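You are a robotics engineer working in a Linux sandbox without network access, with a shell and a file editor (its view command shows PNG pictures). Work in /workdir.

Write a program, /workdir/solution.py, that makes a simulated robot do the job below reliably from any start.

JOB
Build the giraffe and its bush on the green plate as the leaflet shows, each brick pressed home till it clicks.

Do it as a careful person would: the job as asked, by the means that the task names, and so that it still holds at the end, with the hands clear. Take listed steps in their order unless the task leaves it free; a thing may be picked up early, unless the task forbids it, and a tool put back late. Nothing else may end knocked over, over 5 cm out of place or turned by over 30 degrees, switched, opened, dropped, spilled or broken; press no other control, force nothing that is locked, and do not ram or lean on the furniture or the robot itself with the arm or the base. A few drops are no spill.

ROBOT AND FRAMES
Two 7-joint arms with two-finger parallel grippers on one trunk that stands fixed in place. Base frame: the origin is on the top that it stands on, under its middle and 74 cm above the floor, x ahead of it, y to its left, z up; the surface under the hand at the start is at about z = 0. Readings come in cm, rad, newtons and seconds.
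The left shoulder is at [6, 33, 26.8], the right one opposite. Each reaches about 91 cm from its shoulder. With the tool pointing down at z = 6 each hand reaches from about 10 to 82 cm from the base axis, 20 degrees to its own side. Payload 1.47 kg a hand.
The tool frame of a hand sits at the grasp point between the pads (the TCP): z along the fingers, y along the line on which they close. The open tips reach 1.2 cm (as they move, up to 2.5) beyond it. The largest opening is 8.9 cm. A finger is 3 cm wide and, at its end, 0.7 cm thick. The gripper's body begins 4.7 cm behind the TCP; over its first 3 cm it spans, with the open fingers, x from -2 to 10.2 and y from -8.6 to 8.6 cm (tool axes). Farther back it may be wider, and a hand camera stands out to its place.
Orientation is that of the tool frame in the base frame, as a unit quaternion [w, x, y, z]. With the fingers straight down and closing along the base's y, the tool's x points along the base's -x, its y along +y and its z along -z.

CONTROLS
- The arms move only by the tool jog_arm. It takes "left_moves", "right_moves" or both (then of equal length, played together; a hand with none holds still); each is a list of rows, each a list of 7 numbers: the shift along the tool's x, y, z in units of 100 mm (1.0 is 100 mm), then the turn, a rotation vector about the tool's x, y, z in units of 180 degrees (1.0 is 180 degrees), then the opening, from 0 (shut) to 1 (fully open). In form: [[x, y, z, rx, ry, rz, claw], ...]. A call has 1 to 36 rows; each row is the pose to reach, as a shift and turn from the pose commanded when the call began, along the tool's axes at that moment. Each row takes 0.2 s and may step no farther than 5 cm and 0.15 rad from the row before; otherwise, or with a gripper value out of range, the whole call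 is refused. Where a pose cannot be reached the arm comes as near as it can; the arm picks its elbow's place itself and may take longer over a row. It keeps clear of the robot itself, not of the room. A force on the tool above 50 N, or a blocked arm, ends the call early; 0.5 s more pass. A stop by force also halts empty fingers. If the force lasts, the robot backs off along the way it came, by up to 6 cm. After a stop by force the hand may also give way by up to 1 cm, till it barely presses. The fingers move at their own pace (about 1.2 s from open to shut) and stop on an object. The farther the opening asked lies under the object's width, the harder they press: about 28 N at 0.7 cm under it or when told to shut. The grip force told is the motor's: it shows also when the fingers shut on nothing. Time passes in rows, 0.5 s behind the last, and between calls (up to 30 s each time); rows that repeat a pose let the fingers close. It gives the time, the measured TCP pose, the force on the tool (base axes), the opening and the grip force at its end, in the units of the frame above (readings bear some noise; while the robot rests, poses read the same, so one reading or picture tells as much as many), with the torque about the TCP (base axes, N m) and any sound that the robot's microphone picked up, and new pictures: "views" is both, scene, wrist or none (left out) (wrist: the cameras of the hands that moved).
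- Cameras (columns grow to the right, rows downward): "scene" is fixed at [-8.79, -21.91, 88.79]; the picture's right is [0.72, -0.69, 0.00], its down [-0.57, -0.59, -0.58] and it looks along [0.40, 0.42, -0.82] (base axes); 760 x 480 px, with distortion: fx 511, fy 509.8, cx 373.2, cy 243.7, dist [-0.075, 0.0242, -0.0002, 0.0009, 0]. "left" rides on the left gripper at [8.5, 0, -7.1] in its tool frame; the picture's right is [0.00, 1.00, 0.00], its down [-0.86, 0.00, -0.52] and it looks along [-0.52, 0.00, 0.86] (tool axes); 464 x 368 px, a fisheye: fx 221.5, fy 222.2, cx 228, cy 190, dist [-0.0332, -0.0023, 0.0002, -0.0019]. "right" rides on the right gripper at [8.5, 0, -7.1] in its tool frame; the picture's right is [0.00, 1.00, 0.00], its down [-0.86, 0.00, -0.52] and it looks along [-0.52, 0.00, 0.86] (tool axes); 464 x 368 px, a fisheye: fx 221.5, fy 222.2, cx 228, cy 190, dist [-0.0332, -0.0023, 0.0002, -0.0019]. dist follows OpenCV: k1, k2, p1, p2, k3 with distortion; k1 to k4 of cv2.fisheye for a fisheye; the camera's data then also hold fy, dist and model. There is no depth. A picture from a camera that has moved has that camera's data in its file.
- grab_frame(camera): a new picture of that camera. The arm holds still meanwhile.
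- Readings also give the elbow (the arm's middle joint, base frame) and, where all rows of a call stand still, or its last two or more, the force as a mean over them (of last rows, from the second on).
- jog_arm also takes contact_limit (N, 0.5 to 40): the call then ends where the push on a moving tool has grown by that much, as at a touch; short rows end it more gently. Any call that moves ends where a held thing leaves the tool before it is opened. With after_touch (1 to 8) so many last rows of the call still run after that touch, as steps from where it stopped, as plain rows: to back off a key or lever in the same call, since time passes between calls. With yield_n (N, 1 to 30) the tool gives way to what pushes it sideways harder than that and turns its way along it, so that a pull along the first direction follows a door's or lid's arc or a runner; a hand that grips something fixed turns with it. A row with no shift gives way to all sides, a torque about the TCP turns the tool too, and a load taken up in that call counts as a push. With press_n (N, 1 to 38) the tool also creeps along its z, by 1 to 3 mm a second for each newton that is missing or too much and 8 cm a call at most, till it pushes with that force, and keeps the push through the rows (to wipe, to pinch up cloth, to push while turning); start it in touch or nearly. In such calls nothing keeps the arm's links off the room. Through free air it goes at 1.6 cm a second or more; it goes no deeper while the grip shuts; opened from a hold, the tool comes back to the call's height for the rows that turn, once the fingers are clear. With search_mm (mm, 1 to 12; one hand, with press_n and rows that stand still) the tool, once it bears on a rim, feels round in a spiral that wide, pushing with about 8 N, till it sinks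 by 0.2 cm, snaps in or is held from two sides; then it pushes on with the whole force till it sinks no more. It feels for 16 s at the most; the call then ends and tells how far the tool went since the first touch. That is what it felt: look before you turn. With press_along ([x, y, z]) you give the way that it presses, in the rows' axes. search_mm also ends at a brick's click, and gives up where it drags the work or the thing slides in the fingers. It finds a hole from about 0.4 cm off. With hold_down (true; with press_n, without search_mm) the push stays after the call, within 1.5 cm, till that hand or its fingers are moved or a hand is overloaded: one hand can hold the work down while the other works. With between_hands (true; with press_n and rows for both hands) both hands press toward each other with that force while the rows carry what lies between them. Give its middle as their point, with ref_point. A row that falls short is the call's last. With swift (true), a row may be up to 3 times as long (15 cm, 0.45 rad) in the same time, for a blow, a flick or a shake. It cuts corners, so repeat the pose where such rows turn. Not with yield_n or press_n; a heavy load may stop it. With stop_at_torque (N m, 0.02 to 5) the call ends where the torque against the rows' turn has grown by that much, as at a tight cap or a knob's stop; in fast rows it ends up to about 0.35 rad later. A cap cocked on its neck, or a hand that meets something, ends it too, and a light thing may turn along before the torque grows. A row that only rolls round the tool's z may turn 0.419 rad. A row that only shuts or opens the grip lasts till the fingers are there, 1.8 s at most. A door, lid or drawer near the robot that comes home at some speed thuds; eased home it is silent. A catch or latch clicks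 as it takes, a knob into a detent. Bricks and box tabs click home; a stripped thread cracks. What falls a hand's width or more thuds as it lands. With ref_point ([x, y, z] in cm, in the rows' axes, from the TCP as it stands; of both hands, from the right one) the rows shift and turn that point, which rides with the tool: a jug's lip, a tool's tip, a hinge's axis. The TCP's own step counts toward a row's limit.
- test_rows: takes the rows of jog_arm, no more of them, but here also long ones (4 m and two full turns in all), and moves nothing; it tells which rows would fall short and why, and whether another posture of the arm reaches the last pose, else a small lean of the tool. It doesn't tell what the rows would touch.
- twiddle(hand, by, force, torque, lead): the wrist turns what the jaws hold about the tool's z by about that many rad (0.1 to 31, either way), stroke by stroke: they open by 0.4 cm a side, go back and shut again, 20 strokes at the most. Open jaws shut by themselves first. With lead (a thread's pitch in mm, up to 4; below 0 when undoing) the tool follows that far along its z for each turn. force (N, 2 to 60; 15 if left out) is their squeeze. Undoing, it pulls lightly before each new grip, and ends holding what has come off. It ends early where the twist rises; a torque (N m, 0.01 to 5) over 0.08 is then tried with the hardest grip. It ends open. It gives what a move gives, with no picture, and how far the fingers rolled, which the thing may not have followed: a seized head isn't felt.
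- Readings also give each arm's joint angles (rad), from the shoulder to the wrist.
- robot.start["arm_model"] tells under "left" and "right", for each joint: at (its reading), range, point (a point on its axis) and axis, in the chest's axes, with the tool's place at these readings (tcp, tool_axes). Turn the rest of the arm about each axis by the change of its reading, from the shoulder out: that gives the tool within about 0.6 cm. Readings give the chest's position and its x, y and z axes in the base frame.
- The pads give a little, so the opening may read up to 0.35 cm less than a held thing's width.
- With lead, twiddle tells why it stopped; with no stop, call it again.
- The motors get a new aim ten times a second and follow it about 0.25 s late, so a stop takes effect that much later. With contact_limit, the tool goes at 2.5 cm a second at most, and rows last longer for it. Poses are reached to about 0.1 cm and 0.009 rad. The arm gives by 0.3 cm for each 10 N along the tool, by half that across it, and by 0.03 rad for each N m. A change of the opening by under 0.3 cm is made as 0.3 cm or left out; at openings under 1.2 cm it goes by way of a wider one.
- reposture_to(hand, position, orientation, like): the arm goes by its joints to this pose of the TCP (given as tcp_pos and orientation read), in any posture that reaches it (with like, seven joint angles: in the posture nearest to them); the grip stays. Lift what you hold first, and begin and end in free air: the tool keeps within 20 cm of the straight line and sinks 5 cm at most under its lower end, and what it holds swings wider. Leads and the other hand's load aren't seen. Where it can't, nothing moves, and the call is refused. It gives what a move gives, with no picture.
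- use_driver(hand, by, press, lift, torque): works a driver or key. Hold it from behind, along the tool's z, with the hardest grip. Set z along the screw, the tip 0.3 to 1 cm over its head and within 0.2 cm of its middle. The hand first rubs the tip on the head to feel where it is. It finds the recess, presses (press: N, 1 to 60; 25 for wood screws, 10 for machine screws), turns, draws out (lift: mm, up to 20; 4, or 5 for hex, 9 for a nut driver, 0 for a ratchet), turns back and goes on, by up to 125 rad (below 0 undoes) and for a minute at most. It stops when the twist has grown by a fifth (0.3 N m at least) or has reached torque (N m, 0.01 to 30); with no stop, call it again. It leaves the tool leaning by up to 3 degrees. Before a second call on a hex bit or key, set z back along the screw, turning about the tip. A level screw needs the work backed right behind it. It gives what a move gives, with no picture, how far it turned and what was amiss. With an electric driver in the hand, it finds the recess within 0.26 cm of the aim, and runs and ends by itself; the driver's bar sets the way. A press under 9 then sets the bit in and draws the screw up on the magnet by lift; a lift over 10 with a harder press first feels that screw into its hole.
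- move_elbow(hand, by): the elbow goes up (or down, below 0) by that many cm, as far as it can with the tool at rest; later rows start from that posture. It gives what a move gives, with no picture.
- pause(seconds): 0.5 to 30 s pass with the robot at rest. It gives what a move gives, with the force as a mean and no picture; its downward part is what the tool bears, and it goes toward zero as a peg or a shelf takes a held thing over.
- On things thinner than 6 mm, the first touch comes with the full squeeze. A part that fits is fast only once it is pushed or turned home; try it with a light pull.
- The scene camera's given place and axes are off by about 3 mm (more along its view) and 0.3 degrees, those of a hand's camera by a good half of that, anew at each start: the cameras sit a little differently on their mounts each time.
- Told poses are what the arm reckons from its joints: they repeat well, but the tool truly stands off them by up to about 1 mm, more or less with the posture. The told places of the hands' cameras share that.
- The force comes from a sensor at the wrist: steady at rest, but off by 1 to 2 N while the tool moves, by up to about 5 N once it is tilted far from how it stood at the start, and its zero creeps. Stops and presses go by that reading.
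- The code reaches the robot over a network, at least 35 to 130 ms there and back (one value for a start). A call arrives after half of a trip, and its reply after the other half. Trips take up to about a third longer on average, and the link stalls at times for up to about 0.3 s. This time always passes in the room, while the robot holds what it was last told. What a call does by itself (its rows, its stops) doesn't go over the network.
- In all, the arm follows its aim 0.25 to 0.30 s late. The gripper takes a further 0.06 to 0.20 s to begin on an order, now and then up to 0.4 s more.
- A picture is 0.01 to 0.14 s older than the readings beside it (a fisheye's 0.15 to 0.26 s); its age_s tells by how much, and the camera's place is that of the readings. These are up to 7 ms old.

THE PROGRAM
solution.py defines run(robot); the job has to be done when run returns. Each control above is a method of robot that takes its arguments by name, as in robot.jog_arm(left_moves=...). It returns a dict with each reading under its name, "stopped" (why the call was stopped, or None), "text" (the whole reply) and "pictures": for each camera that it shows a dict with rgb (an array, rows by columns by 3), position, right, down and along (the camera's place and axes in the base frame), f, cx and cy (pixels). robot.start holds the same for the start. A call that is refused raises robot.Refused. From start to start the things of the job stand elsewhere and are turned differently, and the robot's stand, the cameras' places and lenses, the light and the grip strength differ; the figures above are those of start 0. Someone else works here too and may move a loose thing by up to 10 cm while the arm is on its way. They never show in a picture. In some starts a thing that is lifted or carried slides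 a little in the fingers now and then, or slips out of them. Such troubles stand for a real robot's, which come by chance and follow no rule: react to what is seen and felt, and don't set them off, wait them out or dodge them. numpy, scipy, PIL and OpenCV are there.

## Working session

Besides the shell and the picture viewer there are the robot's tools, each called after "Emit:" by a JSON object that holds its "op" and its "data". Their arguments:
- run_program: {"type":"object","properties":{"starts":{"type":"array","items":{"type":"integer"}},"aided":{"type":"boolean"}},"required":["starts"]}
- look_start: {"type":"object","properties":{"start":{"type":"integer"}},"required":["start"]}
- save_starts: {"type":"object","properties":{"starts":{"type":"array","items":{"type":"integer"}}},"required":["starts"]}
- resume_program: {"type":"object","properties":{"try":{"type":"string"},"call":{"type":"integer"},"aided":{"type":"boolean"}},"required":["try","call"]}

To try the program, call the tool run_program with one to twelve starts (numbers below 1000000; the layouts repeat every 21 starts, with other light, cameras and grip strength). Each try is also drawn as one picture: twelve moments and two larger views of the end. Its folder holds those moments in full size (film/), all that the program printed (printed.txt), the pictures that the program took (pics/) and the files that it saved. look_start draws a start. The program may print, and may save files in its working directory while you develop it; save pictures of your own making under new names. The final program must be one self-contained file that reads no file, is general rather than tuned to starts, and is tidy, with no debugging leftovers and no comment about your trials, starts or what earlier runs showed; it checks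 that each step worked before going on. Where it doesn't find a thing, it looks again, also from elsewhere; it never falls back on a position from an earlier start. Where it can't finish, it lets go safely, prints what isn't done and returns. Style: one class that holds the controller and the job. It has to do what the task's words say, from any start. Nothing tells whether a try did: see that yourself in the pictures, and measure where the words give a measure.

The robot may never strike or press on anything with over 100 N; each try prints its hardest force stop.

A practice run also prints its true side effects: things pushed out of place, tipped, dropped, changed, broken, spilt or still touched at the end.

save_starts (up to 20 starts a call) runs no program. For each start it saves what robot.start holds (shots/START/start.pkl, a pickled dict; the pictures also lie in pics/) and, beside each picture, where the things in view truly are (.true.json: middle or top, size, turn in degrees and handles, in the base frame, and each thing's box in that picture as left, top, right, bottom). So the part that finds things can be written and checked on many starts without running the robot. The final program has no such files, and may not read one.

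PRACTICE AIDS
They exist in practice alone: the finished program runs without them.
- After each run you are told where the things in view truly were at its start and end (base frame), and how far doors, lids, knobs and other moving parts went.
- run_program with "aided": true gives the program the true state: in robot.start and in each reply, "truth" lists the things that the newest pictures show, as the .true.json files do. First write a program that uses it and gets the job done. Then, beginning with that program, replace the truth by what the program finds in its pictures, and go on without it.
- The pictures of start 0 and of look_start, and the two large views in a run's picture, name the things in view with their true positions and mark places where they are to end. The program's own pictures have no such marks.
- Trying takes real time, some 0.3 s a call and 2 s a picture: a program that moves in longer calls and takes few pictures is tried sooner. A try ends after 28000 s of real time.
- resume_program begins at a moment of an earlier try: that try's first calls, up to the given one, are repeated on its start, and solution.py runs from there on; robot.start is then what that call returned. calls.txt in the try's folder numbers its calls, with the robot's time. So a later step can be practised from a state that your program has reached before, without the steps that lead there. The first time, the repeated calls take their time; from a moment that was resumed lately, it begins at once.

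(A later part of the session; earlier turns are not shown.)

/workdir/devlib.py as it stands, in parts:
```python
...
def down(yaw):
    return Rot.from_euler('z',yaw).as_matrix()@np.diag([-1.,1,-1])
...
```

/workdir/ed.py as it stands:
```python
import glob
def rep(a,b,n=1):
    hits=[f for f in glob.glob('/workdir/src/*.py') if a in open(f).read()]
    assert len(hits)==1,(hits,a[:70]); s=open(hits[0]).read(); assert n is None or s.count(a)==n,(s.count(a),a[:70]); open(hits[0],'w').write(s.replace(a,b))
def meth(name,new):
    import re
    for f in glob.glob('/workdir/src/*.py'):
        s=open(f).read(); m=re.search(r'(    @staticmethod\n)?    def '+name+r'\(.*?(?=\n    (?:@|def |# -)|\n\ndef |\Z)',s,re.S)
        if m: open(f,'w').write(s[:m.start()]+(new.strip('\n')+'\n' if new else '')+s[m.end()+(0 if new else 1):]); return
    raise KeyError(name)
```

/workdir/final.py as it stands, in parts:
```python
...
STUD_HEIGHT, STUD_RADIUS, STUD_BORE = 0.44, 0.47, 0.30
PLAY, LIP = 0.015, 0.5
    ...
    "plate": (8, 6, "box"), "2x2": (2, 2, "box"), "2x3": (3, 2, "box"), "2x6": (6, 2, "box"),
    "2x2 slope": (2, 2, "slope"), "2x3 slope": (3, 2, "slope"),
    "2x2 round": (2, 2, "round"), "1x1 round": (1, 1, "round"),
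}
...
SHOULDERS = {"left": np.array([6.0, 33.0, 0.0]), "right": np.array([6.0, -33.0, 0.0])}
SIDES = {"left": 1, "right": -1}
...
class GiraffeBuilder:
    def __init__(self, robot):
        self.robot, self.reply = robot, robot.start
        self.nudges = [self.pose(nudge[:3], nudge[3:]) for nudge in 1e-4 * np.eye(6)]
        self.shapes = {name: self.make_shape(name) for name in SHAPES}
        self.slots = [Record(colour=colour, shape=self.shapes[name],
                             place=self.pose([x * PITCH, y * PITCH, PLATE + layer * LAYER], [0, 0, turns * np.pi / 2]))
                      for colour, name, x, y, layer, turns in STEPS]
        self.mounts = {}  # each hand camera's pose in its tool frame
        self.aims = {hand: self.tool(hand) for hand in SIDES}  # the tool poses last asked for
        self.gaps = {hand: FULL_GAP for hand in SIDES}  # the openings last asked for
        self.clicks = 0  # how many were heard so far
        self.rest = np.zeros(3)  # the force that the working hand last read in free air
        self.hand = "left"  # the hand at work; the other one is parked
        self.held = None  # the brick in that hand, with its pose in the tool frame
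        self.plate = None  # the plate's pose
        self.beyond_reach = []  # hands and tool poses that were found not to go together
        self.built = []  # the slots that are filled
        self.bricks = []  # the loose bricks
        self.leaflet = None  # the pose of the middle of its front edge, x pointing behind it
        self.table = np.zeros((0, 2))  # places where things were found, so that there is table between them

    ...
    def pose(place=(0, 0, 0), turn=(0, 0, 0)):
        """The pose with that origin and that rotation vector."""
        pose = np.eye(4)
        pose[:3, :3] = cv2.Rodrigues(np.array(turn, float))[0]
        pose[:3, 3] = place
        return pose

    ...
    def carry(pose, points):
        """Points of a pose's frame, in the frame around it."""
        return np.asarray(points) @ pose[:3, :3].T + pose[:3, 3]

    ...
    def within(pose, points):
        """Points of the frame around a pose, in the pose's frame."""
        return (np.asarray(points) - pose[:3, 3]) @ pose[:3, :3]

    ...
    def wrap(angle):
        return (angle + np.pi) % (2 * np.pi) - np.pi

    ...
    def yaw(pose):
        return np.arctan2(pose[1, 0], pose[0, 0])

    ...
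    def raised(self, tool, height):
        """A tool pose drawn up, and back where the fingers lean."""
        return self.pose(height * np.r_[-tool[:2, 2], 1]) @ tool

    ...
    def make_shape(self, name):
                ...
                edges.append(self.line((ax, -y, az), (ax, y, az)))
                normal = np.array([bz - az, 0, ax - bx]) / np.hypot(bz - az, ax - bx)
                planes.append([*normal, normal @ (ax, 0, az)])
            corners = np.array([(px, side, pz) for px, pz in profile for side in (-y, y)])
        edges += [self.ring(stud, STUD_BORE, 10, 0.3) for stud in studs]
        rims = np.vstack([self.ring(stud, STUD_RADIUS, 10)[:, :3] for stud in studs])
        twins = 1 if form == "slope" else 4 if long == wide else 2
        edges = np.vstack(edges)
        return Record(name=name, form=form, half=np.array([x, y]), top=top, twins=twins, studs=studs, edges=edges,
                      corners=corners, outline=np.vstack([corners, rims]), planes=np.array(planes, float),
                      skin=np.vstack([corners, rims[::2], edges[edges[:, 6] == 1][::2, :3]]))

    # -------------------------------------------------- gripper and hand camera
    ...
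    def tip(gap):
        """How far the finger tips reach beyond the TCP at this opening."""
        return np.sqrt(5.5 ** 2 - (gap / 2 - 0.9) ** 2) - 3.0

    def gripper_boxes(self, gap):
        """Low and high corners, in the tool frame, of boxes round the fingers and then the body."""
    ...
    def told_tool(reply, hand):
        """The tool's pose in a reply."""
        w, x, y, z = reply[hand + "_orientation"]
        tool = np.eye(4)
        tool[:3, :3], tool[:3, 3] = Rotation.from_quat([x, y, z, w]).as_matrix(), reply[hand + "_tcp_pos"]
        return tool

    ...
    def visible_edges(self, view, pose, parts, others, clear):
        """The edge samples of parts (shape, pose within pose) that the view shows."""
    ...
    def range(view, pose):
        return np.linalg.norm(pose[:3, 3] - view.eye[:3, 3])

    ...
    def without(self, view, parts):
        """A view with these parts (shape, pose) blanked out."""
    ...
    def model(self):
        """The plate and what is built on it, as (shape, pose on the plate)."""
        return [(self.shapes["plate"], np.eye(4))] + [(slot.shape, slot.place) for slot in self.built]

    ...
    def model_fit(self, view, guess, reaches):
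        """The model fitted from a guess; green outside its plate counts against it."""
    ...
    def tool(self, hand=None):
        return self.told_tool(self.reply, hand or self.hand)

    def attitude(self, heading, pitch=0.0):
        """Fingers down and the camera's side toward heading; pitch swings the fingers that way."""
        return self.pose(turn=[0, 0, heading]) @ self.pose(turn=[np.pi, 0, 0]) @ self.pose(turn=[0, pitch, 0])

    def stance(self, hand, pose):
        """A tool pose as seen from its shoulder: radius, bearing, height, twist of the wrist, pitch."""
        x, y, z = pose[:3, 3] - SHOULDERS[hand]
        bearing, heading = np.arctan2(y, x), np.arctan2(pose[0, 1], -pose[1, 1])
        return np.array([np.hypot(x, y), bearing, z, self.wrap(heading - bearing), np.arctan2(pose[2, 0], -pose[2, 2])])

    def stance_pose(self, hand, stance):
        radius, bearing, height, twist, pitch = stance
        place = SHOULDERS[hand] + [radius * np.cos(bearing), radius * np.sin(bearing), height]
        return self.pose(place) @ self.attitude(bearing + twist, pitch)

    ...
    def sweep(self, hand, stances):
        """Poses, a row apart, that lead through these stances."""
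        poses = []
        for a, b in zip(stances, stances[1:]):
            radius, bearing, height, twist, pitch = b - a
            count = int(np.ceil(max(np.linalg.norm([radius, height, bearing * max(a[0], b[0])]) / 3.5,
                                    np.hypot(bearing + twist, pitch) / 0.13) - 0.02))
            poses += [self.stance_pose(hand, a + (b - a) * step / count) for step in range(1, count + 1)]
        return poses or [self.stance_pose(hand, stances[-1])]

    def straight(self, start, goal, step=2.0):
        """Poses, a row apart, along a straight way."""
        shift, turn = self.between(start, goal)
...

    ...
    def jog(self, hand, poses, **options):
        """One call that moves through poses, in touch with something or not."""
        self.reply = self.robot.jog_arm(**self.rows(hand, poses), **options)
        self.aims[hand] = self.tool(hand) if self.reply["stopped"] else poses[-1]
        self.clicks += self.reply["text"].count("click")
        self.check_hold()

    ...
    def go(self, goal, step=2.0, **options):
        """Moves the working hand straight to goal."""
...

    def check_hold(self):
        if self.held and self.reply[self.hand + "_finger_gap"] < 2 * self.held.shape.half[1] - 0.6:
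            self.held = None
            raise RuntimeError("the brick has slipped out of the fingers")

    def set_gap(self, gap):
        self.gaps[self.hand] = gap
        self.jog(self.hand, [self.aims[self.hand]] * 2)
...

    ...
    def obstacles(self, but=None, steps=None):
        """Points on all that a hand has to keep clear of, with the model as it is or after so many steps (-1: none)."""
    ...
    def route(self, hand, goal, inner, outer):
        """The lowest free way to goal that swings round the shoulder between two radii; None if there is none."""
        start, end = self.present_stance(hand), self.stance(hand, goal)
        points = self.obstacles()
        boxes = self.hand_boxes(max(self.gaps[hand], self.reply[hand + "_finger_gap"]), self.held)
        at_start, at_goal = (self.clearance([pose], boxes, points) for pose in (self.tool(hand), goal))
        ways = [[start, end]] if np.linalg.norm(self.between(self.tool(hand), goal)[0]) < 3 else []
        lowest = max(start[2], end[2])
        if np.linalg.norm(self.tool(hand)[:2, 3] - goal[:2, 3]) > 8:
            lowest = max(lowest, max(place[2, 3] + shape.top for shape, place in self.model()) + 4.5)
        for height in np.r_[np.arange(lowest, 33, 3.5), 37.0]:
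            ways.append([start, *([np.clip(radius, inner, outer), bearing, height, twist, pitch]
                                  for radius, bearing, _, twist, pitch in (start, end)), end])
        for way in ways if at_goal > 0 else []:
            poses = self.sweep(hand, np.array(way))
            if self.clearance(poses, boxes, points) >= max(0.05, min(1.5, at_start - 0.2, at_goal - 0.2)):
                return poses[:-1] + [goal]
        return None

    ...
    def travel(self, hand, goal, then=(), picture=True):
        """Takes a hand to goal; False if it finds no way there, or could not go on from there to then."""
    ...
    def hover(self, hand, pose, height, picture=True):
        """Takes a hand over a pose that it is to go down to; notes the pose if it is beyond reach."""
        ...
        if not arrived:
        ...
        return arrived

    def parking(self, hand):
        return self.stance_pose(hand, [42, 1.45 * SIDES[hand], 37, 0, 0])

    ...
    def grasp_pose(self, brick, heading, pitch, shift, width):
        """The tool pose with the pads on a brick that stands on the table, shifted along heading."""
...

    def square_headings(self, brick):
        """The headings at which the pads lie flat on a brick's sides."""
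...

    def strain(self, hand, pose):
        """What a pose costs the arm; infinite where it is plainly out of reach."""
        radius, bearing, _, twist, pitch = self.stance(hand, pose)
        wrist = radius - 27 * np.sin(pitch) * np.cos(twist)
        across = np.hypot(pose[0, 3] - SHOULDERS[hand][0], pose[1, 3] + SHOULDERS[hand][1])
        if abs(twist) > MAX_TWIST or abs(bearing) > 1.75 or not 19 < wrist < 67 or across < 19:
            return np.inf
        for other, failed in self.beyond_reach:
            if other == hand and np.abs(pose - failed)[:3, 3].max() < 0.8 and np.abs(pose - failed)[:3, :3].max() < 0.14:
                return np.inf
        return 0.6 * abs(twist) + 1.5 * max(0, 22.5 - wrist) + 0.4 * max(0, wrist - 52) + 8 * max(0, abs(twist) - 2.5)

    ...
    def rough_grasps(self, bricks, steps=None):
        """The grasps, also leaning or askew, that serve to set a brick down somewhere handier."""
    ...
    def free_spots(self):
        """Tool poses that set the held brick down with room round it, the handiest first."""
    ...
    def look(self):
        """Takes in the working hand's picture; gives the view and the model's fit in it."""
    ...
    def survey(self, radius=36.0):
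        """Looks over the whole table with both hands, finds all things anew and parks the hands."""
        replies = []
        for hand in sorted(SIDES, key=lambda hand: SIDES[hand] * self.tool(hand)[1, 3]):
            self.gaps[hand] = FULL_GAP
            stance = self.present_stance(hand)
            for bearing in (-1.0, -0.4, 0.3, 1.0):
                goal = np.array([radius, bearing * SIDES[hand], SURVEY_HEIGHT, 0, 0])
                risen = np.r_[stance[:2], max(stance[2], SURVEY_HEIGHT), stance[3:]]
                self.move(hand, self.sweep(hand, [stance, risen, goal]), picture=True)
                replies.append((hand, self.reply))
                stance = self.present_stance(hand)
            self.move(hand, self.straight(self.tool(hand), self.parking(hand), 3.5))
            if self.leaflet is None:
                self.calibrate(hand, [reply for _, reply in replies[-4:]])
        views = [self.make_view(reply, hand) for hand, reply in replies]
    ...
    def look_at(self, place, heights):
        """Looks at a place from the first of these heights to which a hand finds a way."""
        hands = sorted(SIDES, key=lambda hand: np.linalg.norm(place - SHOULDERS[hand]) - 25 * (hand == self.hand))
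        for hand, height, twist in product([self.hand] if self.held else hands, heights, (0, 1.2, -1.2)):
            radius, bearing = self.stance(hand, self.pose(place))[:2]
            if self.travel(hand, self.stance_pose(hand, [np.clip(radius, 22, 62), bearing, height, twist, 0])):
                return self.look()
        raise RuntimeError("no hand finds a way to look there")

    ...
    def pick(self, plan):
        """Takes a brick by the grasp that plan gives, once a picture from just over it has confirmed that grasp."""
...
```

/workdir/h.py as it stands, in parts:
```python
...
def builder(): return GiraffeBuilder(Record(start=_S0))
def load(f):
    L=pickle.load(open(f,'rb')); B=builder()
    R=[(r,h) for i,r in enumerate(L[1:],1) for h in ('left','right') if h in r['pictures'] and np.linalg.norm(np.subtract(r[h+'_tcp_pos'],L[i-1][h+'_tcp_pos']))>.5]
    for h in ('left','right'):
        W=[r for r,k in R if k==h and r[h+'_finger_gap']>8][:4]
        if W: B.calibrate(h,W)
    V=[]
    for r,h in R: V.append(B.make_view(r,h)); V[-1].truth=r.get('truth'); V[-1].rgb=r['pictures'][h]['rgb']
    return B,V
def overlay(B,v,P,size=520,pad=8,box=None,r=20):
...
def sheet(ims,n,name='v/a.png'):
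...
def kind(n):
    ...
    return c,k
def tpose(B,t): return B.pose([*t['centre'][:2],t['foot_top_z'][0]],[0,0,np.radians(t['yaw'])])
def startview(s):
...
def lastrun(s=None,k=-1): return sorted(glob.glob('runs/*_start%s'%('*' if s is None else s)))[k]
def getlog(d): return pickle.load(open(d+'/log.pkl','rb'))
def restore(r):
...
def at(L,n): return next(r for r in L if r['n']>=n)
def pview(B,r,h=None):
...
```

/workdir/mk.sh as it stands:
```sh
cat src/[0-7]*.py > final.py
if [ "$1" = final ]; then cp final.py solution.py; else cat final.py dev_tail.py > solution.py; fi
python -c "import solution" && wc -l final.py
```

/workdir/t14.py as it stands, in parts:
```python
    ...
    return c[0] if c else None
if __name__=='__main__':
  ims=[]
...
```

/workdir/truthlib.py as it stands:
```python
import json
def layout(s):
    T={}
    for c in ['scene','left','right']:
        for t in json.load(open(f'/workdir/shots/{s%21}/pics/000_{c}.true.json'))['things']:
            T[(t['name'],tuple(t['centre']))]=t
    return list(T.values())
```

```bash
cd /workdir; grep -B4 -A1 '!!' runs/019_start17/trace.txt | cut -c1-210 | head -64; cat > t15.py <<'EOF'
from h import *
def pic(d,n,box=(228,190,300),size=390,back=False):
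    L=getlog(d); R=[r for r in L if r['pictures'] and (r['n']<=n if back else r['n']>=n)]; r=R[-1 if back else 0]; B=restore(r); h=next(iter(r['pictures'])); v=pview(B,r,h)
    im=overlay(B,v,np.zeros((1,3))+[-50,0,500],size=size,box=box); cv2.putText(im,f'{d[-7:]} {r["n"]}',(5,15),0,.5,(255,255,255)); return im
if __name__=='__main__':
    sheet([pic(lastrun(int(a.split(':')[0])),int(a.split(':')[1])) for a in sys.argv[1:]],4)
EOF
python t15.py 9:17 9:20 10:38 10:110 20:150 20:155 20:622 20:593
```

```text
#273 t411.2 cpu15 STEP 9 yellow 2x2 slope
  #273 plan left 2x2 slope [15.78 33.89] m2.00 rg32 r11 psi-17 p-25 gap5.8 cost30.1 ROUGH
  #277 plan left 2x2 slope [15.92 33.62] m1.98 rg19 r11 psi-17 p-25 gap5.8 cost25.5 ROUGH
  #280 t420.3 stopped in row 2 (left hand): the force on the tool passed its limit at 50 N (the readings are from after the  [] [17.9  33.13  3.7 ] F [0.3, 0.3, -0.1] gap 0.0
!! #282 take: RuntimeError("the fingers did not close on the brick's sides")
  #282 RECOVER
#283 t426.3 cpu16 STEP 9 yellow 2x2 slope
  #283 plan left 2x2 slope [14.81 32.65] m2.00 rg21 r10 psi-17 p-25 gap5.7 cost31.7 ROUGH
  #287 plan left 2x2 slope [14.78 32.68] m1.95 rg19 r10 psi-17 p-25 gap5.7 cost28.5 ROUGH
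!! #289 move: RuntimeError('the left hand did not get through: out of reach')
  #289 RECOVER
#290 t434.3 cpu17 STEP 9 yellow 2x2 slope
  #290 plan left 2x2 slope [14.8  32.66] m1.92 rg21 r10 psi-17 p-25 gap5.7 cost31.5 ROUGH
!! #292 move: RuntimeError('the left hand did not get through: out of reach')
  #292 RECOVER
#293 t439.2 cpu17 STEP 9 yellow 2x2 slope
  #293 plan left 2x2 slope [14.8  32.67] m1.93 rg21 r10 psi-17 p-25 gap5.7 cost31.5 ROUGH
  #297 t445.4 stopped in row 2 (left hand): the force on the tool passed its limit at 50 N (the readings are from after the  [] [16.46 31.98  3.63] F [0.3, -0.9, 3.4] gap 0.0
!! #297 jog: RuntimeError('the brick has slipped out of the fingers')
  #297 RECOVER
--
  #298 look_at [14.23 32.38  0.  ] (30,)
  #302 plan left 2x2 slope [14.23 32.38] m1.97 rg20 r10 psi0 p-25 gap5.6 cost29.7 ROUGH
  #306 plan left 2x2 slope [14.24 32.35] m1.90 rg19 r10 psi0 p-25 gap5.6 cost26.3 ROUGH
  #310 t463.1 stopped in row 2 (left hand): the held thing left the tool; the commanded pose is now the measured one [] [16.45 32.2   4.51] F [0.4, 0.5, -0.1] gap 0.0
!! #310 jog: RuntimeError('the brick has slipped out of the fingers')
  #310 RECOVER
--
  #311 look_at [13.85 31.4   0.  ] (30,)
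  #315 plan left 2x2 slope [13.85 31.4 ] m1.91 rg21 r10 psi-0 p-25 gap5.3 cost28.9 ROUGH
  #319 plan left 2x2 slope [13.88 31.39] m1.97 rg19 r10 psi0 p-25 gap5.3 cost25.4 ROUGH
  #323 t480.6 stopped in row 2 (left hand): the held thing left the tool; the commanded pose is now the measured one [] [16.03 30.93  4.56] F [0.4, 0.2, 0.4] gap 0.0
!! #323 jog: RuntimeError('the brick has slipped out of the fingers')
  #323 RECOVER
#324 t482.4 cpu21 STEP 9 yellow 2x2 slope
  #324 look_at [13.53 30.03  0.  ] (30,)
  #328 plan left 2x2 slope [13.53 30.03] m1.93 rg21 r10 psi15 p-35 gap5.7 cost33.1 ROUGH
  test: left hand would fall short: row 7 (row 7: the arm would meet the robot's body; short by 1.7 cm and 0.0 rad; no clear posture reaches the last pose fro
!! #331 fetch: RuntimeError('no hand can get at a yellow 2x2 slope brick')
  #331 RECOVER
bot.jog_arm(**self.rows(hand, poses), **options)
                 ~~~~~~~~~~~~~~~~~~^^^^^^^^^^^^^^^^^^^^^^^^^^^^^^^^^^^^^
  File "solution.py", line 1368, in call
    if s.B.reply['clock'] > 1500 or sum(l.startswith('!!') for l in _OUT) > 6: raise SystemError('dev cap')
                                                                               ^^^^^^^^^^^^^^^^^^^^^^^^^^^^
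```

View /workdir/v/a.png

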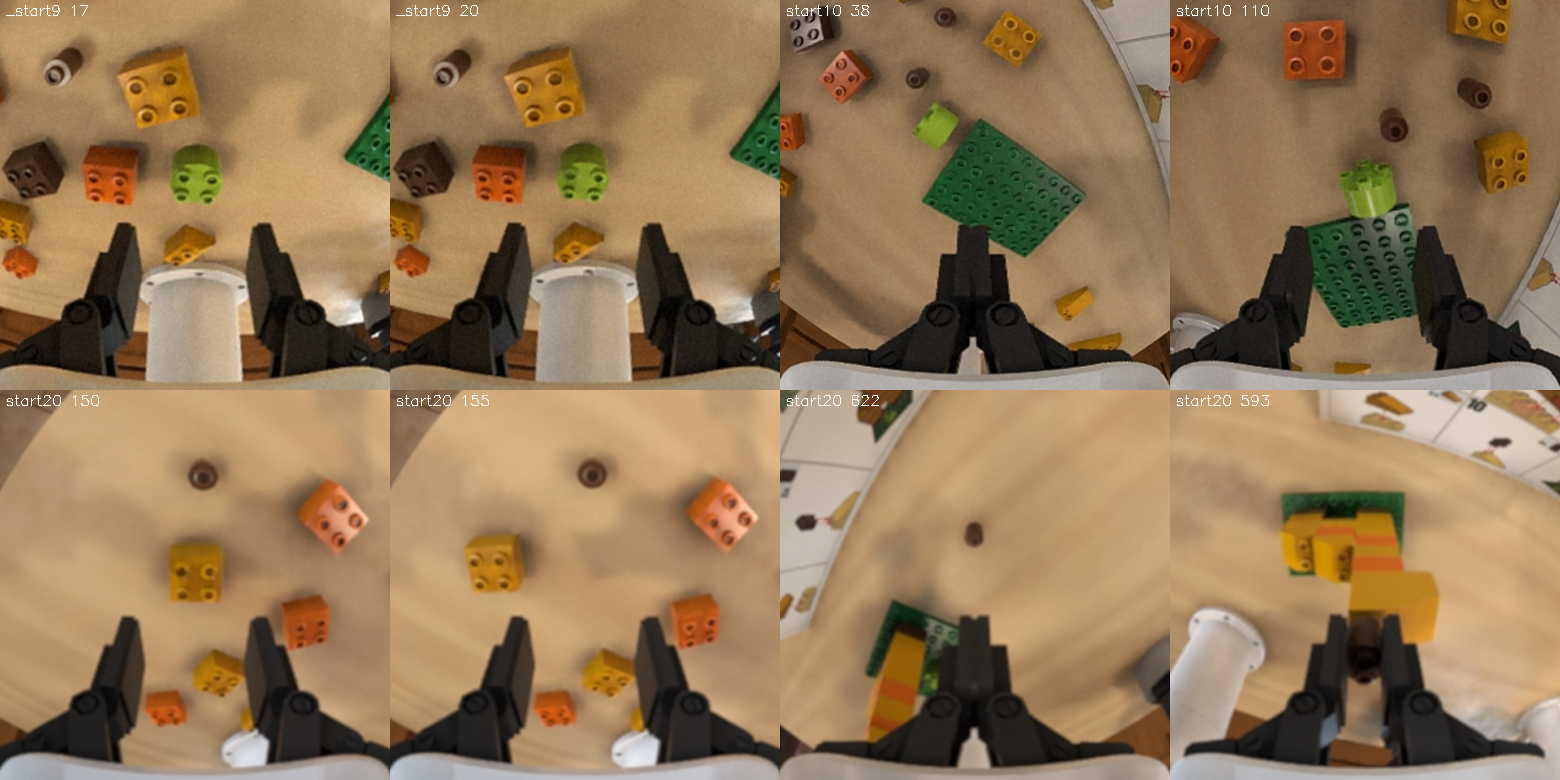

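```bash
cd /workdir; cat > t13.py <<'EOF'
from t14 import *
L=getlog('runs/019_start9')
r0=at(L,17); B=restore(r0)
for t in r0['truth']:
    if np.hypot(t['centre'][0]-24,t['centre'][1]-34.5)<9:
        c,k=kind(t['name']); 
        for n in (19,):
            T=B.told_tool(at(L,n),'left'); P=B.within(T,B.carry(tpose(B,t),B.shapes[k].outline)); i=np.argsort(np.abs(P[:,1]))[:1]
            print(t['name'],t['centre'],t['yaw']); print(B.within(T,B.carry(tpose(B,t),B.shapes[k].corners))[:8].round(2).tolist() if c=='orange' else '')
for r in L:
    if r['n']>=17: print(r['n'],r['left_tcp_pos'],r['left_force'],r['left_wrist_torque'],r['left_finger_gap'],r['left_joint angles'],(r['stopped'] or '')[30:75])
print(B.gripper_boxes(4.72)[:4])
L=getlog('runs/019_start20'); ims=[]
for n in (571,591,593,596,600,603):
    r=at(L,n); B=restore(r); v=pview(B,r); sc=B.without(v,[(B.held.shape,v.tool@B.held.pose)]); f=B.model_fit(sc,B.plate,(4,2.5,1.5,1.5))
    t=[t for t in r['truth'] if 'plate' in t['name']]
    top=[t for t in r['truth'] if 'three sloped' in t['name']][0]
    print(n,f.score.round(2),f.pose[:3,3],np.degrees(B.yaw(f.pose)).round(1),t and (t[0]['centre'],t[0]['yaw']),'head err',v.tool[:3,:3].T@(B.carry(f.pose,[4,1.6,17.18])-top['centre']),r['left_force'])
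    e=B.visible_edges(sc,f.pose,B.model(),[],sc.clear)
    if n in (571,593,600): ims.append(overlay(B,v,B.carry(f.pose,e[:,:3]),box=(228,170,190),r=9))
sheet(ims,3)
EOF
python t13.py
```

```text
light green round brick [24.0, 34.5, 1.2] 178.0

yellow two-by-two brick [29.7, 36.8, 1.2] 19.0

yellow two-by-two sloped brick [15.6, 34.2, 1.2] -121.0

orange two-by-two brick [23.4, 39.9, 1.2] -94.0
[[-1.13, -7.22, 3.91], [1.89, -6.74, 3.09], [-1.6, -4.08, 4.03], [1.42, -3.6, 3.21], [-2.1, -4.09, 2.17], [0.93, -3.6, 1.36], [-1.63, -7.22, 2.05], [1.39, -6.74, 1.24]]
17 [26.08, 34.83, 9.64] [0.0, -0.1, 0.5] [0.04, -0.04, 0.0] 4.72 [-0.316, -0.539, 0.246, 2.899, 0.138, 1.033, -0.117] 
18 [25.13, 34.57, 5.5] [-0.4, 0.0, 0.1] [0.02, -0.07, 0.0] 4.72 [-0.309, -0.424, 0.265, 2.972, 0.147, 0.85, -0.112] 
19 [24.63, 34.57, 3.47] [-0.6, -0.6, 1.8] [0.14, -0.05, 0.0] 4.72 [-0.312, -0.347, 0.276, 3.002, 0.143, 0.745, -0.101] the force on the tool changed by as much as w
20 [26.25, 34.62, 9.97] [-0.1, 0.1, 0.0] [0.01, -0.03, 0.0] 4.72 [-0.3, -0.536, 0.239, 2.889, 0.133, 1.047, -0.112] 
21 [25.04, 34.57, 5.55] [-0.1, 0.1, 0.3] [0.02, -0.05, 0.0] 4.72 [-0.298, -0.426, 0.253, 2.974, 0.141, 0.85, -0.106] 
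22 [24.54, 34.55, 3.46] [-0.3, -0.1, 1.3] [0.07, -0.03, 0.0] 4.72 [-0.3, -0.351, 0.262, 3.005, 0.138, 0.745, -0.099] the force on the tool changed by as much as w
23 [26.22, 34.7, 9.99] [-0.4, -0.1, 0.6] [0.03, -0.1, 0.0] 4.72 [-0.291, -0.541, 0.227, 2.892, 0.126, 1.045, -0.108] 
24 [25.12, 34.58, 5.47] [0.1, 0.1, 0.4] [0.0, -0.02, 0.01] 4.72 [-0.288, -0.424, 0.243, 2.978, 0.134, 0.845, -0.101] 
25 [24.68, 34.53, 3.47] [0.0, 0.0, 1.4] [0.02, -0.01, 0.01] 4.72 [-0.29, -0.349, 0.251, 3.005, 0.133, 0.742, -0.093] the force on the tool changed by as much as w
26 [26.29, 34.74, 9.95] [-0.4, -0.7, 0.2] [0.13, -0.08, -0.03] 4.72 [-0.283, -0.536, 0.216, 2.89, 0.119, 1.042, -0.103] 
27 [25.06, 34.67, 5.51] [0.3, 0.2, 0.6] [0.01, -0.01, 0.01] 4.72 [-0.281, -0.426, 0.229, 2.978, 0.129, 0.846, -0.094] 
28 [24.59, 34.61, 3.47] [0.0, 0.2, -0.4] [-0.01, -0.01, 0.0] 4.72 [-0.283, -0.351, 0.237, 3.007, 0.127, 0.742, -0.086] the force on the tool changed by as much as w
29 [26.27, 34.69, 9.95] [0.3, 0.0, 0.4] [0.03, 0.01, 0.0] 4.72 [-0.274, -0.536, 0.206, 2.89, 0.117, 1.042, -0.093] 
30 [25.12, 34.61, 5.5] [-0.1, 0.5, 0.3] [-0.05, -0.05, 0.01] 4.72 [-0.271, -0.421, 0.22, 2.974, 0.12, 0.846, -0.093] 
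31 [24.8, 34.49, 3.47] [0.1, 0.4, 0.5] [-0.04, -0.04, 0.0] 4.72 [-0.272, -0.34, 0.234, 3.0, 0.115, 0.738, -0.073] the force on the tool passed its limit at 50 
32 [26.41, 34.65, 9.97] [0.1, 0.1, 0.0] [0.01, 0.0, -0.01] 4.72 [-0.264, -0.529, 0.201, 2.885, 0.106, 1.04, -0.086] 
33 [25.09, 34.67, 5.48] [0.1, -0.1, 0.4] [0.04, -0.04, -0.01] 4.72 [-0.262, -0.424, 0.204, 2.978, 0.117, 0.843, -0.093] 
34 [24.56, 34.55, 3.48] [-0.1, -0.1, 0.5] [0.04, -0.01, 0.0] 4.72 [-0.262, -0.353, 0.213, 3.009, 0.117, 0.742, -0.087] the force on the tool passed its limit at 50 
35 [26.27, 34.74, 10.03] [-0.3, -0.3, -0.1] [0.07, -0.06, -0.01] 4.72 [-0.257, -0.538, 0.183, 2.89, 0.103, 1.042, -0.093] 
36 [25.02, 34.58, 5.5] [-0.4, -0.1, 0.2] [0.04, -0.07, -0.01] 4.72 [-0.253, -0.424, 0.197, 2.978, 0.112, 0.848, -0.087] 
37 [24.59, 34.59, 3.48] [-0.4, 0.1, 0.1] [0.02, -0.1, 0.0] 4.72 [-0.255, -0.346, 0.204, 3.004, 0.108, 0.744, -0.079] the force on the tool changed by as much as w
[[[-1.6    2.36   0.303]
  [ 1.6    3.06   2.303]]

 [[-1.6    2.36  -4.7  ]
  [ 1.6    3.66   0.303]]

 [[-1.9    2.36  -4.7  ]
  [ 1.9    4.36  -1.597]]

 [[-1.9    2.36  -4.7  ]
  [ 1.9    6.66  -2.697]]]
571 0.46 [27.806 21.757  0.044] -68.5 ([27.8, 21.7, 0.5], 112.0) head err [ 0.027  0.006 -0.027] [0.0, 0.1, -0.3]
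591 0.49 [27.807 21.863  0.021] -68.6 ([27.8, 21.8, 0.5], 112.0) head err [ 0.031 -0.001 -0.004] [0.0, 0.0, -0.3]
593 0.47 [27.768 21.806  0.014] -68.8 ([27.8, 21.8, 0.5], 112.0) head err [-0.014 -0.053  0.002] [0.3, 0.1, -0.3]
596 0.46 [27.566 21.781  0.019] -69.8 ([27.6, 21.7, 0.5], 111.0) head err [-0.055 -0.099 -0.004] [-0.2, 0.5, -0.4]
600 0.47 [27.099 21.711 -0.009] -71.5 ([27.1, 21.7, 0.5], 109.0) head err [-0.037 -0.036  0.024] [0.1, 0.3, -0.2]
603 0.47 [26.795 21.681 -0.021] -72.8 ([26.8, 21.7, 0.5], 107.0) head err [-0.021 -0.034  0.037] [-0.1, 0.3, -0.3]
```

View /workdir/v/a.png

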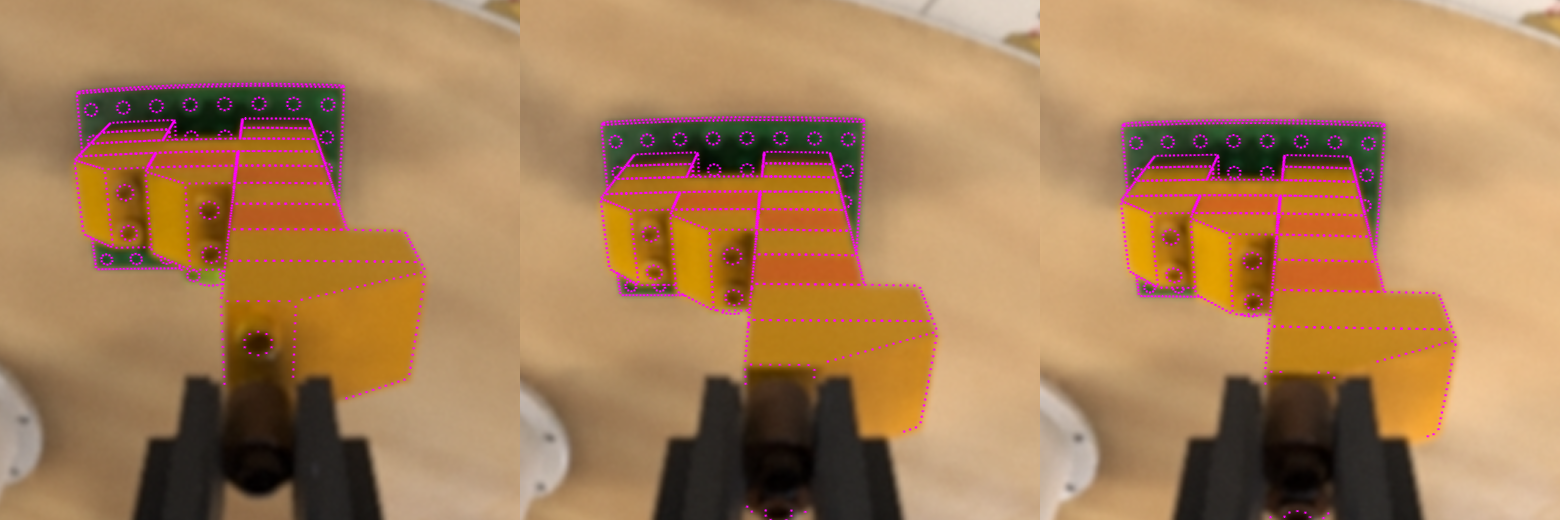

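```bash
cd /workdir; cat > p7.py <<'EOF'
from ed import *
# --- shapes that lie
rep('''        return Record(name=name, form=form, half=np.array([x, y]), top=top, twins=twins, studs=studs, edges=edges,
                      corners=corners, outline=np.vstack([corners, rims]), planes=np.array(planes, float),
                      skin=np.vstack([corners, rims[::2], edges[edges[:, 6] == 1][::2, :3]]))
''','''        shape = Record(name=name, form=form, half=np.array([x, y]), top=top, twins=twins, studs=studs, edges=edges,
                       corners=corners, outline=np.vstack([corners, rims]), planes=np.array(planes, float),
                       skin=np.vstack([corners, rims[::2], edges[edges[:, 6] == 1][::2, :3]]), lie=np.eye(4))
        downs = [(1, 0, 0), (0, 0, 1)] + [(0, 1, 0)] * (long > wide)
        if form == "slope":
            downs = [(-1, 0, 0), (0, 1, 0), (0, -1, 0), (top + STUD_HEIGHT - LIP, 0, x - studs[0, 0] - STUD_RADIUS)]
        shape.kind, shape.tipped = shape, [self.lay(shape, np.array(down) / np.linalg.norm(down)) for down in downs]
        return shape

    def lay(self, shape, down):
        """A shape as it lies when that direction of its own points down; x runs the way its studs point."""
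        ahead = [0, 0, 1] - down[2] * down if down[2] < 1 else np.array([1.0, 0, 0])
        ahead /= np.linalg.norm(ahead)
        lie = np.eye(4)
        lie[:3, :3] = ahead, np.cross(ahead, down), -down
        outline = self.carry(lie, shape.outline)
        low, high = outline.min(0), outline.max(0)
        lie[:3, 3] = -np.r_[(low + high)[:2] / 2, low[2]]
        return Record(name=shape.name, form=shape.form, kind=shape, lie=lie, half=(high - low)[:2] / 2,
                      top=high[2] - low[2], twins=shape.twins if down[2] == 1 else 1,
                      outline=self.carry(lie, shape.outline), skin=self.carry(lie, shape.skin))
''')
# --- stance with roll
meth('attitude','''
    def attitude(self, heading, pitch=0.0, roll=0.0):
        """Fingers down and the camera's side toward heading; pitch swings the fingers that way, roll to the left."""
        return self.pose(turn=Rotation.from_euler("ZYX", [heading, -pitch, np.pi + roll]).as_rotvec())
''')
meth('stance','''
    def stance(self, hand, pose):
        """A tool pose as seen from its shoulder: radius, bearing, height, twist of the wrist, pitch, roll."""
        x, y, z = pose[:3, 3] - SHOULDERS[hand]
        bearing = np.arctan2(y, x)
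        return np.array([np.hypot(x, y), bearing, z, self.wrap(self.yaw(pose) - bearing),
                         np.arcsin(np.clip(pose[2, 0], -1, 1)), np.arctan2(-pose[2, 1], -pose[2, 2])])
''')
meth('stance_pose','''
    def stance_pose(self, hand, radius, bearing, height, twist=0.0, pitch=0.0, roll=0.0):
        place = SHOULDERS[hand] + [radius * np.cos(bearing), radius * np.sin(bearing), height]
        return self.pose(place) @ self.attitude(bearing + twist, pitch, roll)
''')
rep('radius, bearing, height, twist, pitch = b - a','radius, bearing, height, twist, *lean = b - a')
rep('np.hypot(bearing + twist, pitch) / 0.13)','np.linalg.norm([bearing + twist, *lean]) / 0.125)')
rep('self.stance_pose(hand, a + (b - a) * step / count)','self.stance_pose(hand, *a + (b - a) * step / count)')
rep('self.stance_pose(hand, stances[-1])','self.stance_pose(hand, *stances[-1])')
rep('''            ways.append([start, *([np.clip(radius, inner, outer), bearing, height, twist, pitch]
                                  for radius, bearing, _, twist, pitch in (start, end)), end])''','''            ways.append([start, *([np.clip(radius, inner, outer), bearing, height, *turns]
                                  for radius, bearing, _, *turns in (start, end)), end])''')
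rep('self.stance_pose(hand, [42, 1.45 * SIDES[hand], 37, 0, 0])','self.stance_pose(hand, 42, 1.45 * SIDES[hand], 37)')
rep('SURVEY_HEIGHT, 0, 0])','SURVEY_HEIGHT, 0, 0, 0])')
rep('self.stance_pose(hand, [np.clip(radius, 22, 62), bearing, height, twist, 0])','self.stance_pose(hand, np.clip(radius, 22, 62), bearing, height, twist)')
rep('''        radius, bearing, _, twist, pitch = self.stance(hand, pose)
        wrist = radius - 27 * np.sin(pitch) * np.cos(twist)
''','''        radius, bearing, _, twist = self.stance(hand, pose)[:4]
        wrist = radius - 27 * pose[:2, 2] @ [np.cos(bearing), np.sin(bearing)]
''')
meth('check_hold','''
    def check_hold(self):
        if self.held and (self.reply[self.hand + "_finger_gap"] < 0.9 or "left the tool" in (self.reply["stopped"] or "")):
            self.dropped.append(self.held)
            self.held = None
            raise RuntimeError("the brick has slipped out of the fingers")
''')
rep('''        self.bricks = []  # the loose bricks
''','''        self.bricks = []  # the loose bricks
        self.dropped = []  # bricks of the kinds that may have tipped over
''')
EOF
python p7.py && sh mk.sh final && cat > e7.py <<'EOF'

import pickle
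def run(robot):
    np.set_printoptions(precision=2,suppress=True,linewidth=200)
    B=GiraffeBuilder(robot); B.survey(); LOG=[]; rng=np.random.default_rng(int(B.plate[0,3]*100))
    def save(tag): LOG.append(dict(B.reply,tag=tag,n=len(LOG),state=dict(hand=B.hand,plate=B.plate,built=0,leaflet=B.leaflet,held=None,mounts={h:m.copy() for h,m in B.mounts.items()},bricks=[dict(vars(b),shape=b.shape.name) for b in B.bricks])))
    def room(b): return min(np.linalg.norm((b.pose-o.pose)[:2,3]) for o in B.bricks if o is not b)
    h=B.hand
    if B.plate[1,3]>20.2:
      # finger shape
      b=max((b for b in B.bricks if b.shape.name=='2x3' or b.shape.name=='2x2' if 24<B.stance(h,b.pose)[0]<48),key=room); at=b.pose[:3,3]
      for d,pitch in ((0.85,0),(1.0,0),(1.2,0),(1.4,0),(1.6,0),(1.9,0),(2.3,0),(2.8,0),(1.2,-15)):
        for k in range(2):
            b=min(B.bricks,key=lambda b:np.linalg.norm(b.pose[:3,3]-at)); hd=min(B.square_headings(b),key=lambda a:abs(B.wrap(a-B.stance(h,b.pose)[1])))
            g=B.grasp_pose(b,hd,np.radians(pitch),0,3.17); side=1 if k==0 or True else -1
            g=g@B.pose([0,1.585+d+1.6,0]); B.gaps[h]=3.2
            if k==0: B.hover(h,g,5); B.look()
        B.go(B.raised(g,2.6)); B.jog(h,B.straight(B.aims[h],B.raised(g,-0.3 if pitch==0 else 0),0.12),contact_limit=3)
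        T=B.tool(); print('finger d',d,pitch,'real d',round(np.abs(B.within(T,B.carry(b.pose,b.shape.corners))[:,1]).min()-B.reply[h+'_finger_gap']/2,2),'tip height',round(T[2,3]-B.tip(3.2),2),'stop',bool(B.reply['stopped']),B.reply[h+'_force'])
        B.go(B.raised(T,5))
    kinds=[('yellow','2x2'),('brown','1x1 round'),('yellow','2x2 slope'),('lime','2x2 round'),('yellow','2x3 slope'),('orange','2x2'),('yellow','2x3'),('brown','2x2'),('yellow','2x6'),('brown','1x1 round'),('yellow','2x2 slope'),('orange','2x2')]
    done=[]
    for i,(c,k) in enumerate(kinds):
      try:
        def plan():
            bs=[b for b in B.bricks if b.colour==c and b.shape.name==k and b.seen>1 and all(np.linalg.norm(b.pose[:2,3]-p)>4 for p in done) and B.stance(h,b.pose)[0]>13]
            return min((g for g in B.rough_grasps(bs) if g.hand==h),key=lambda g:g.cost,default=None)
        if not B.pick(plan): print('skip',c,k); continue
        pts=B.obstacles(); hull=cv2.convexHull(np.float32(B.table))
        P=np.array([p for p in product(np.arange(12,45,1.),np.arange(-20,60,1.)) if cv2.pointPolygonTest(hull,p,True)>1 and 24<np.hypot(p[0]-6,p[1]-33)<48 and np.hypot(p[0]-6,p[1]+33)>24])
        allp=np.vstack([pts[:,:2]]+[np.reshape(done,(-1,2))]); p=max(P,key=lambda p:np.linalg.norm(allp-p,axis=1).min())
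        if i in (5,9,10): p=B.plate[:2,3]+rng.uniform(-4,4,2)
        r,bear=B.stance(h,B.pose([*p,0]))[:2]; pitch=rng.uniform(0.8,1.0); roll=rng.choice([0,0.6,-0.6]); ok=False
        for tw in (1.5,-1.5,2.4,-2.4):
            g=B.stance_pose(h,r,bear,rng.uniform(7,11),tw,pitch,roll); g[:2,3]-=1.5*g[:2,2]
            if B.travel(h,g,picture=False): ok=True; break
        B.held=None; B.set_gap(6.5); robot.pause(seconds=1.5)
        B.travel(h,B.stance_pose(h,np.clip(r,24,50),bear,26)); save((c,k,'high'))
        T=[t for t in B.reply['truth'] if t['name'].startswith(c.replace('lime','light')) and np.linalg.norm(np.subtract(t['centre'][:2],p))<9]
        t=min(T,key=lambda t:np.linalg.norm(np.subtract(t['centre'][:2],p)),default=None)
        print(i,c,k,ok,tw,round(roll,1),p,t and (t['name'],t['centre'],t['size'],t['foot_top_z']))
        if t: p=np.array(t['centre'][:2])
        done.append(p); r,bear=B.stance(h,B.pose([*p,0]))[:2]
        for tw in (rng.uniform(-1.5,-0.3),rng.uniform(0.3,1.5)):
            if B.travel(h,B.stance_pose(h,np.clip(r,22,55),bear,10,tw)): save((c,k,p))
      except Exception as e: print('ERR',c,k,repr(e)[:150]); B.held=None
    pickle.dump(LOG,open('log.pkl','wb'))
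EOF
cat final.py e7.py > solution.py; python - <<'EOF'
from h import *
B=builder()
print(B.stance('left',B.stance_pose('left',30,.3,5,1.,.4,-.5)), B.attitude(0,.3)[:3,2],B.attitude(0,0,.3)[:3,2])
for n,s in B.shapes.items(): print(n,[(t.half.round(2).tolist(),round(t.top,2),round(np.linalg.det(t.lie))) for t in s.tipped])
L=getlog('runs/019_start3'); r=at(L,241); B=restore(r); B.table=np.vstack([b['pose'][:2,3] for b in at(L,11)['state']['bricks']]); B.gaps['left']=0
print(B.held.pose, len(list(B.free_spots())))
EOF
```

```text
1375 final.py
[30.   0.3  5.   1.   0.4 -0.5] [ 0.296 -0.    -0.955] [ 0.     0.296 -0.955]
plate [([0.54, 4.79], np.float64(12.77), 1), ([6.39, 4.79], np.float64(1.08), 1), ([0.54, 6.39], np.float64(9.57), 1)]
2x2 [([1.18, 1.59], np.float64(3.17), 1), ([1.59, 1.59], np.float64(2.36), 1)]
2x3 [([1.18, 1.59], np.float64(4.77), 1), ([2.39, 1.59], np.float64(2.36), 1), ([1.18, 2.39], np.float64(3.17), 1)]
2x6 [([1.18, 1.59], np.float64(9.57), 1), ([4.79, 1.59], np.float64(2.36), 1), ([1.18, 4.79], np.float64(3.17), 1)]
2x2 slope [([1.18, 1.59], np.float64(3.17), 1), ([1.18, 1.59], np.float64(3.17), 1), ([1.18, 1.59], np.float64(3.17), 1), ([1.84, 1.59], np.float64(2.57), 1)]
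2x3 slope [([1.18, 1.59], np.float64(4.77), 1), ([1.18, 2.39], np.float64(3.17), 1), ([1.18, 2.39], np.float64(3.17), 1), ([2.56, 1.59], np.float64(2.67), 1)]
2x2 round [([1.18, 1.58], np.float64(3.16), 1), ([1.58, 1.58], np.float64(2.36), 1)]
1x1 round [([1.18, 0.78], np.float64(1.56), 1), ([0.78, 0.78], np.float64(2.36), 1)]
[[-0.818  0.003 -0.576  1.046]
 [ 0.004  1.    -0.    -0.021]
 [ 0.576 -0.002 -0.818  3.177]
 [ 0.     0.     0.     1.   ]] 0
```

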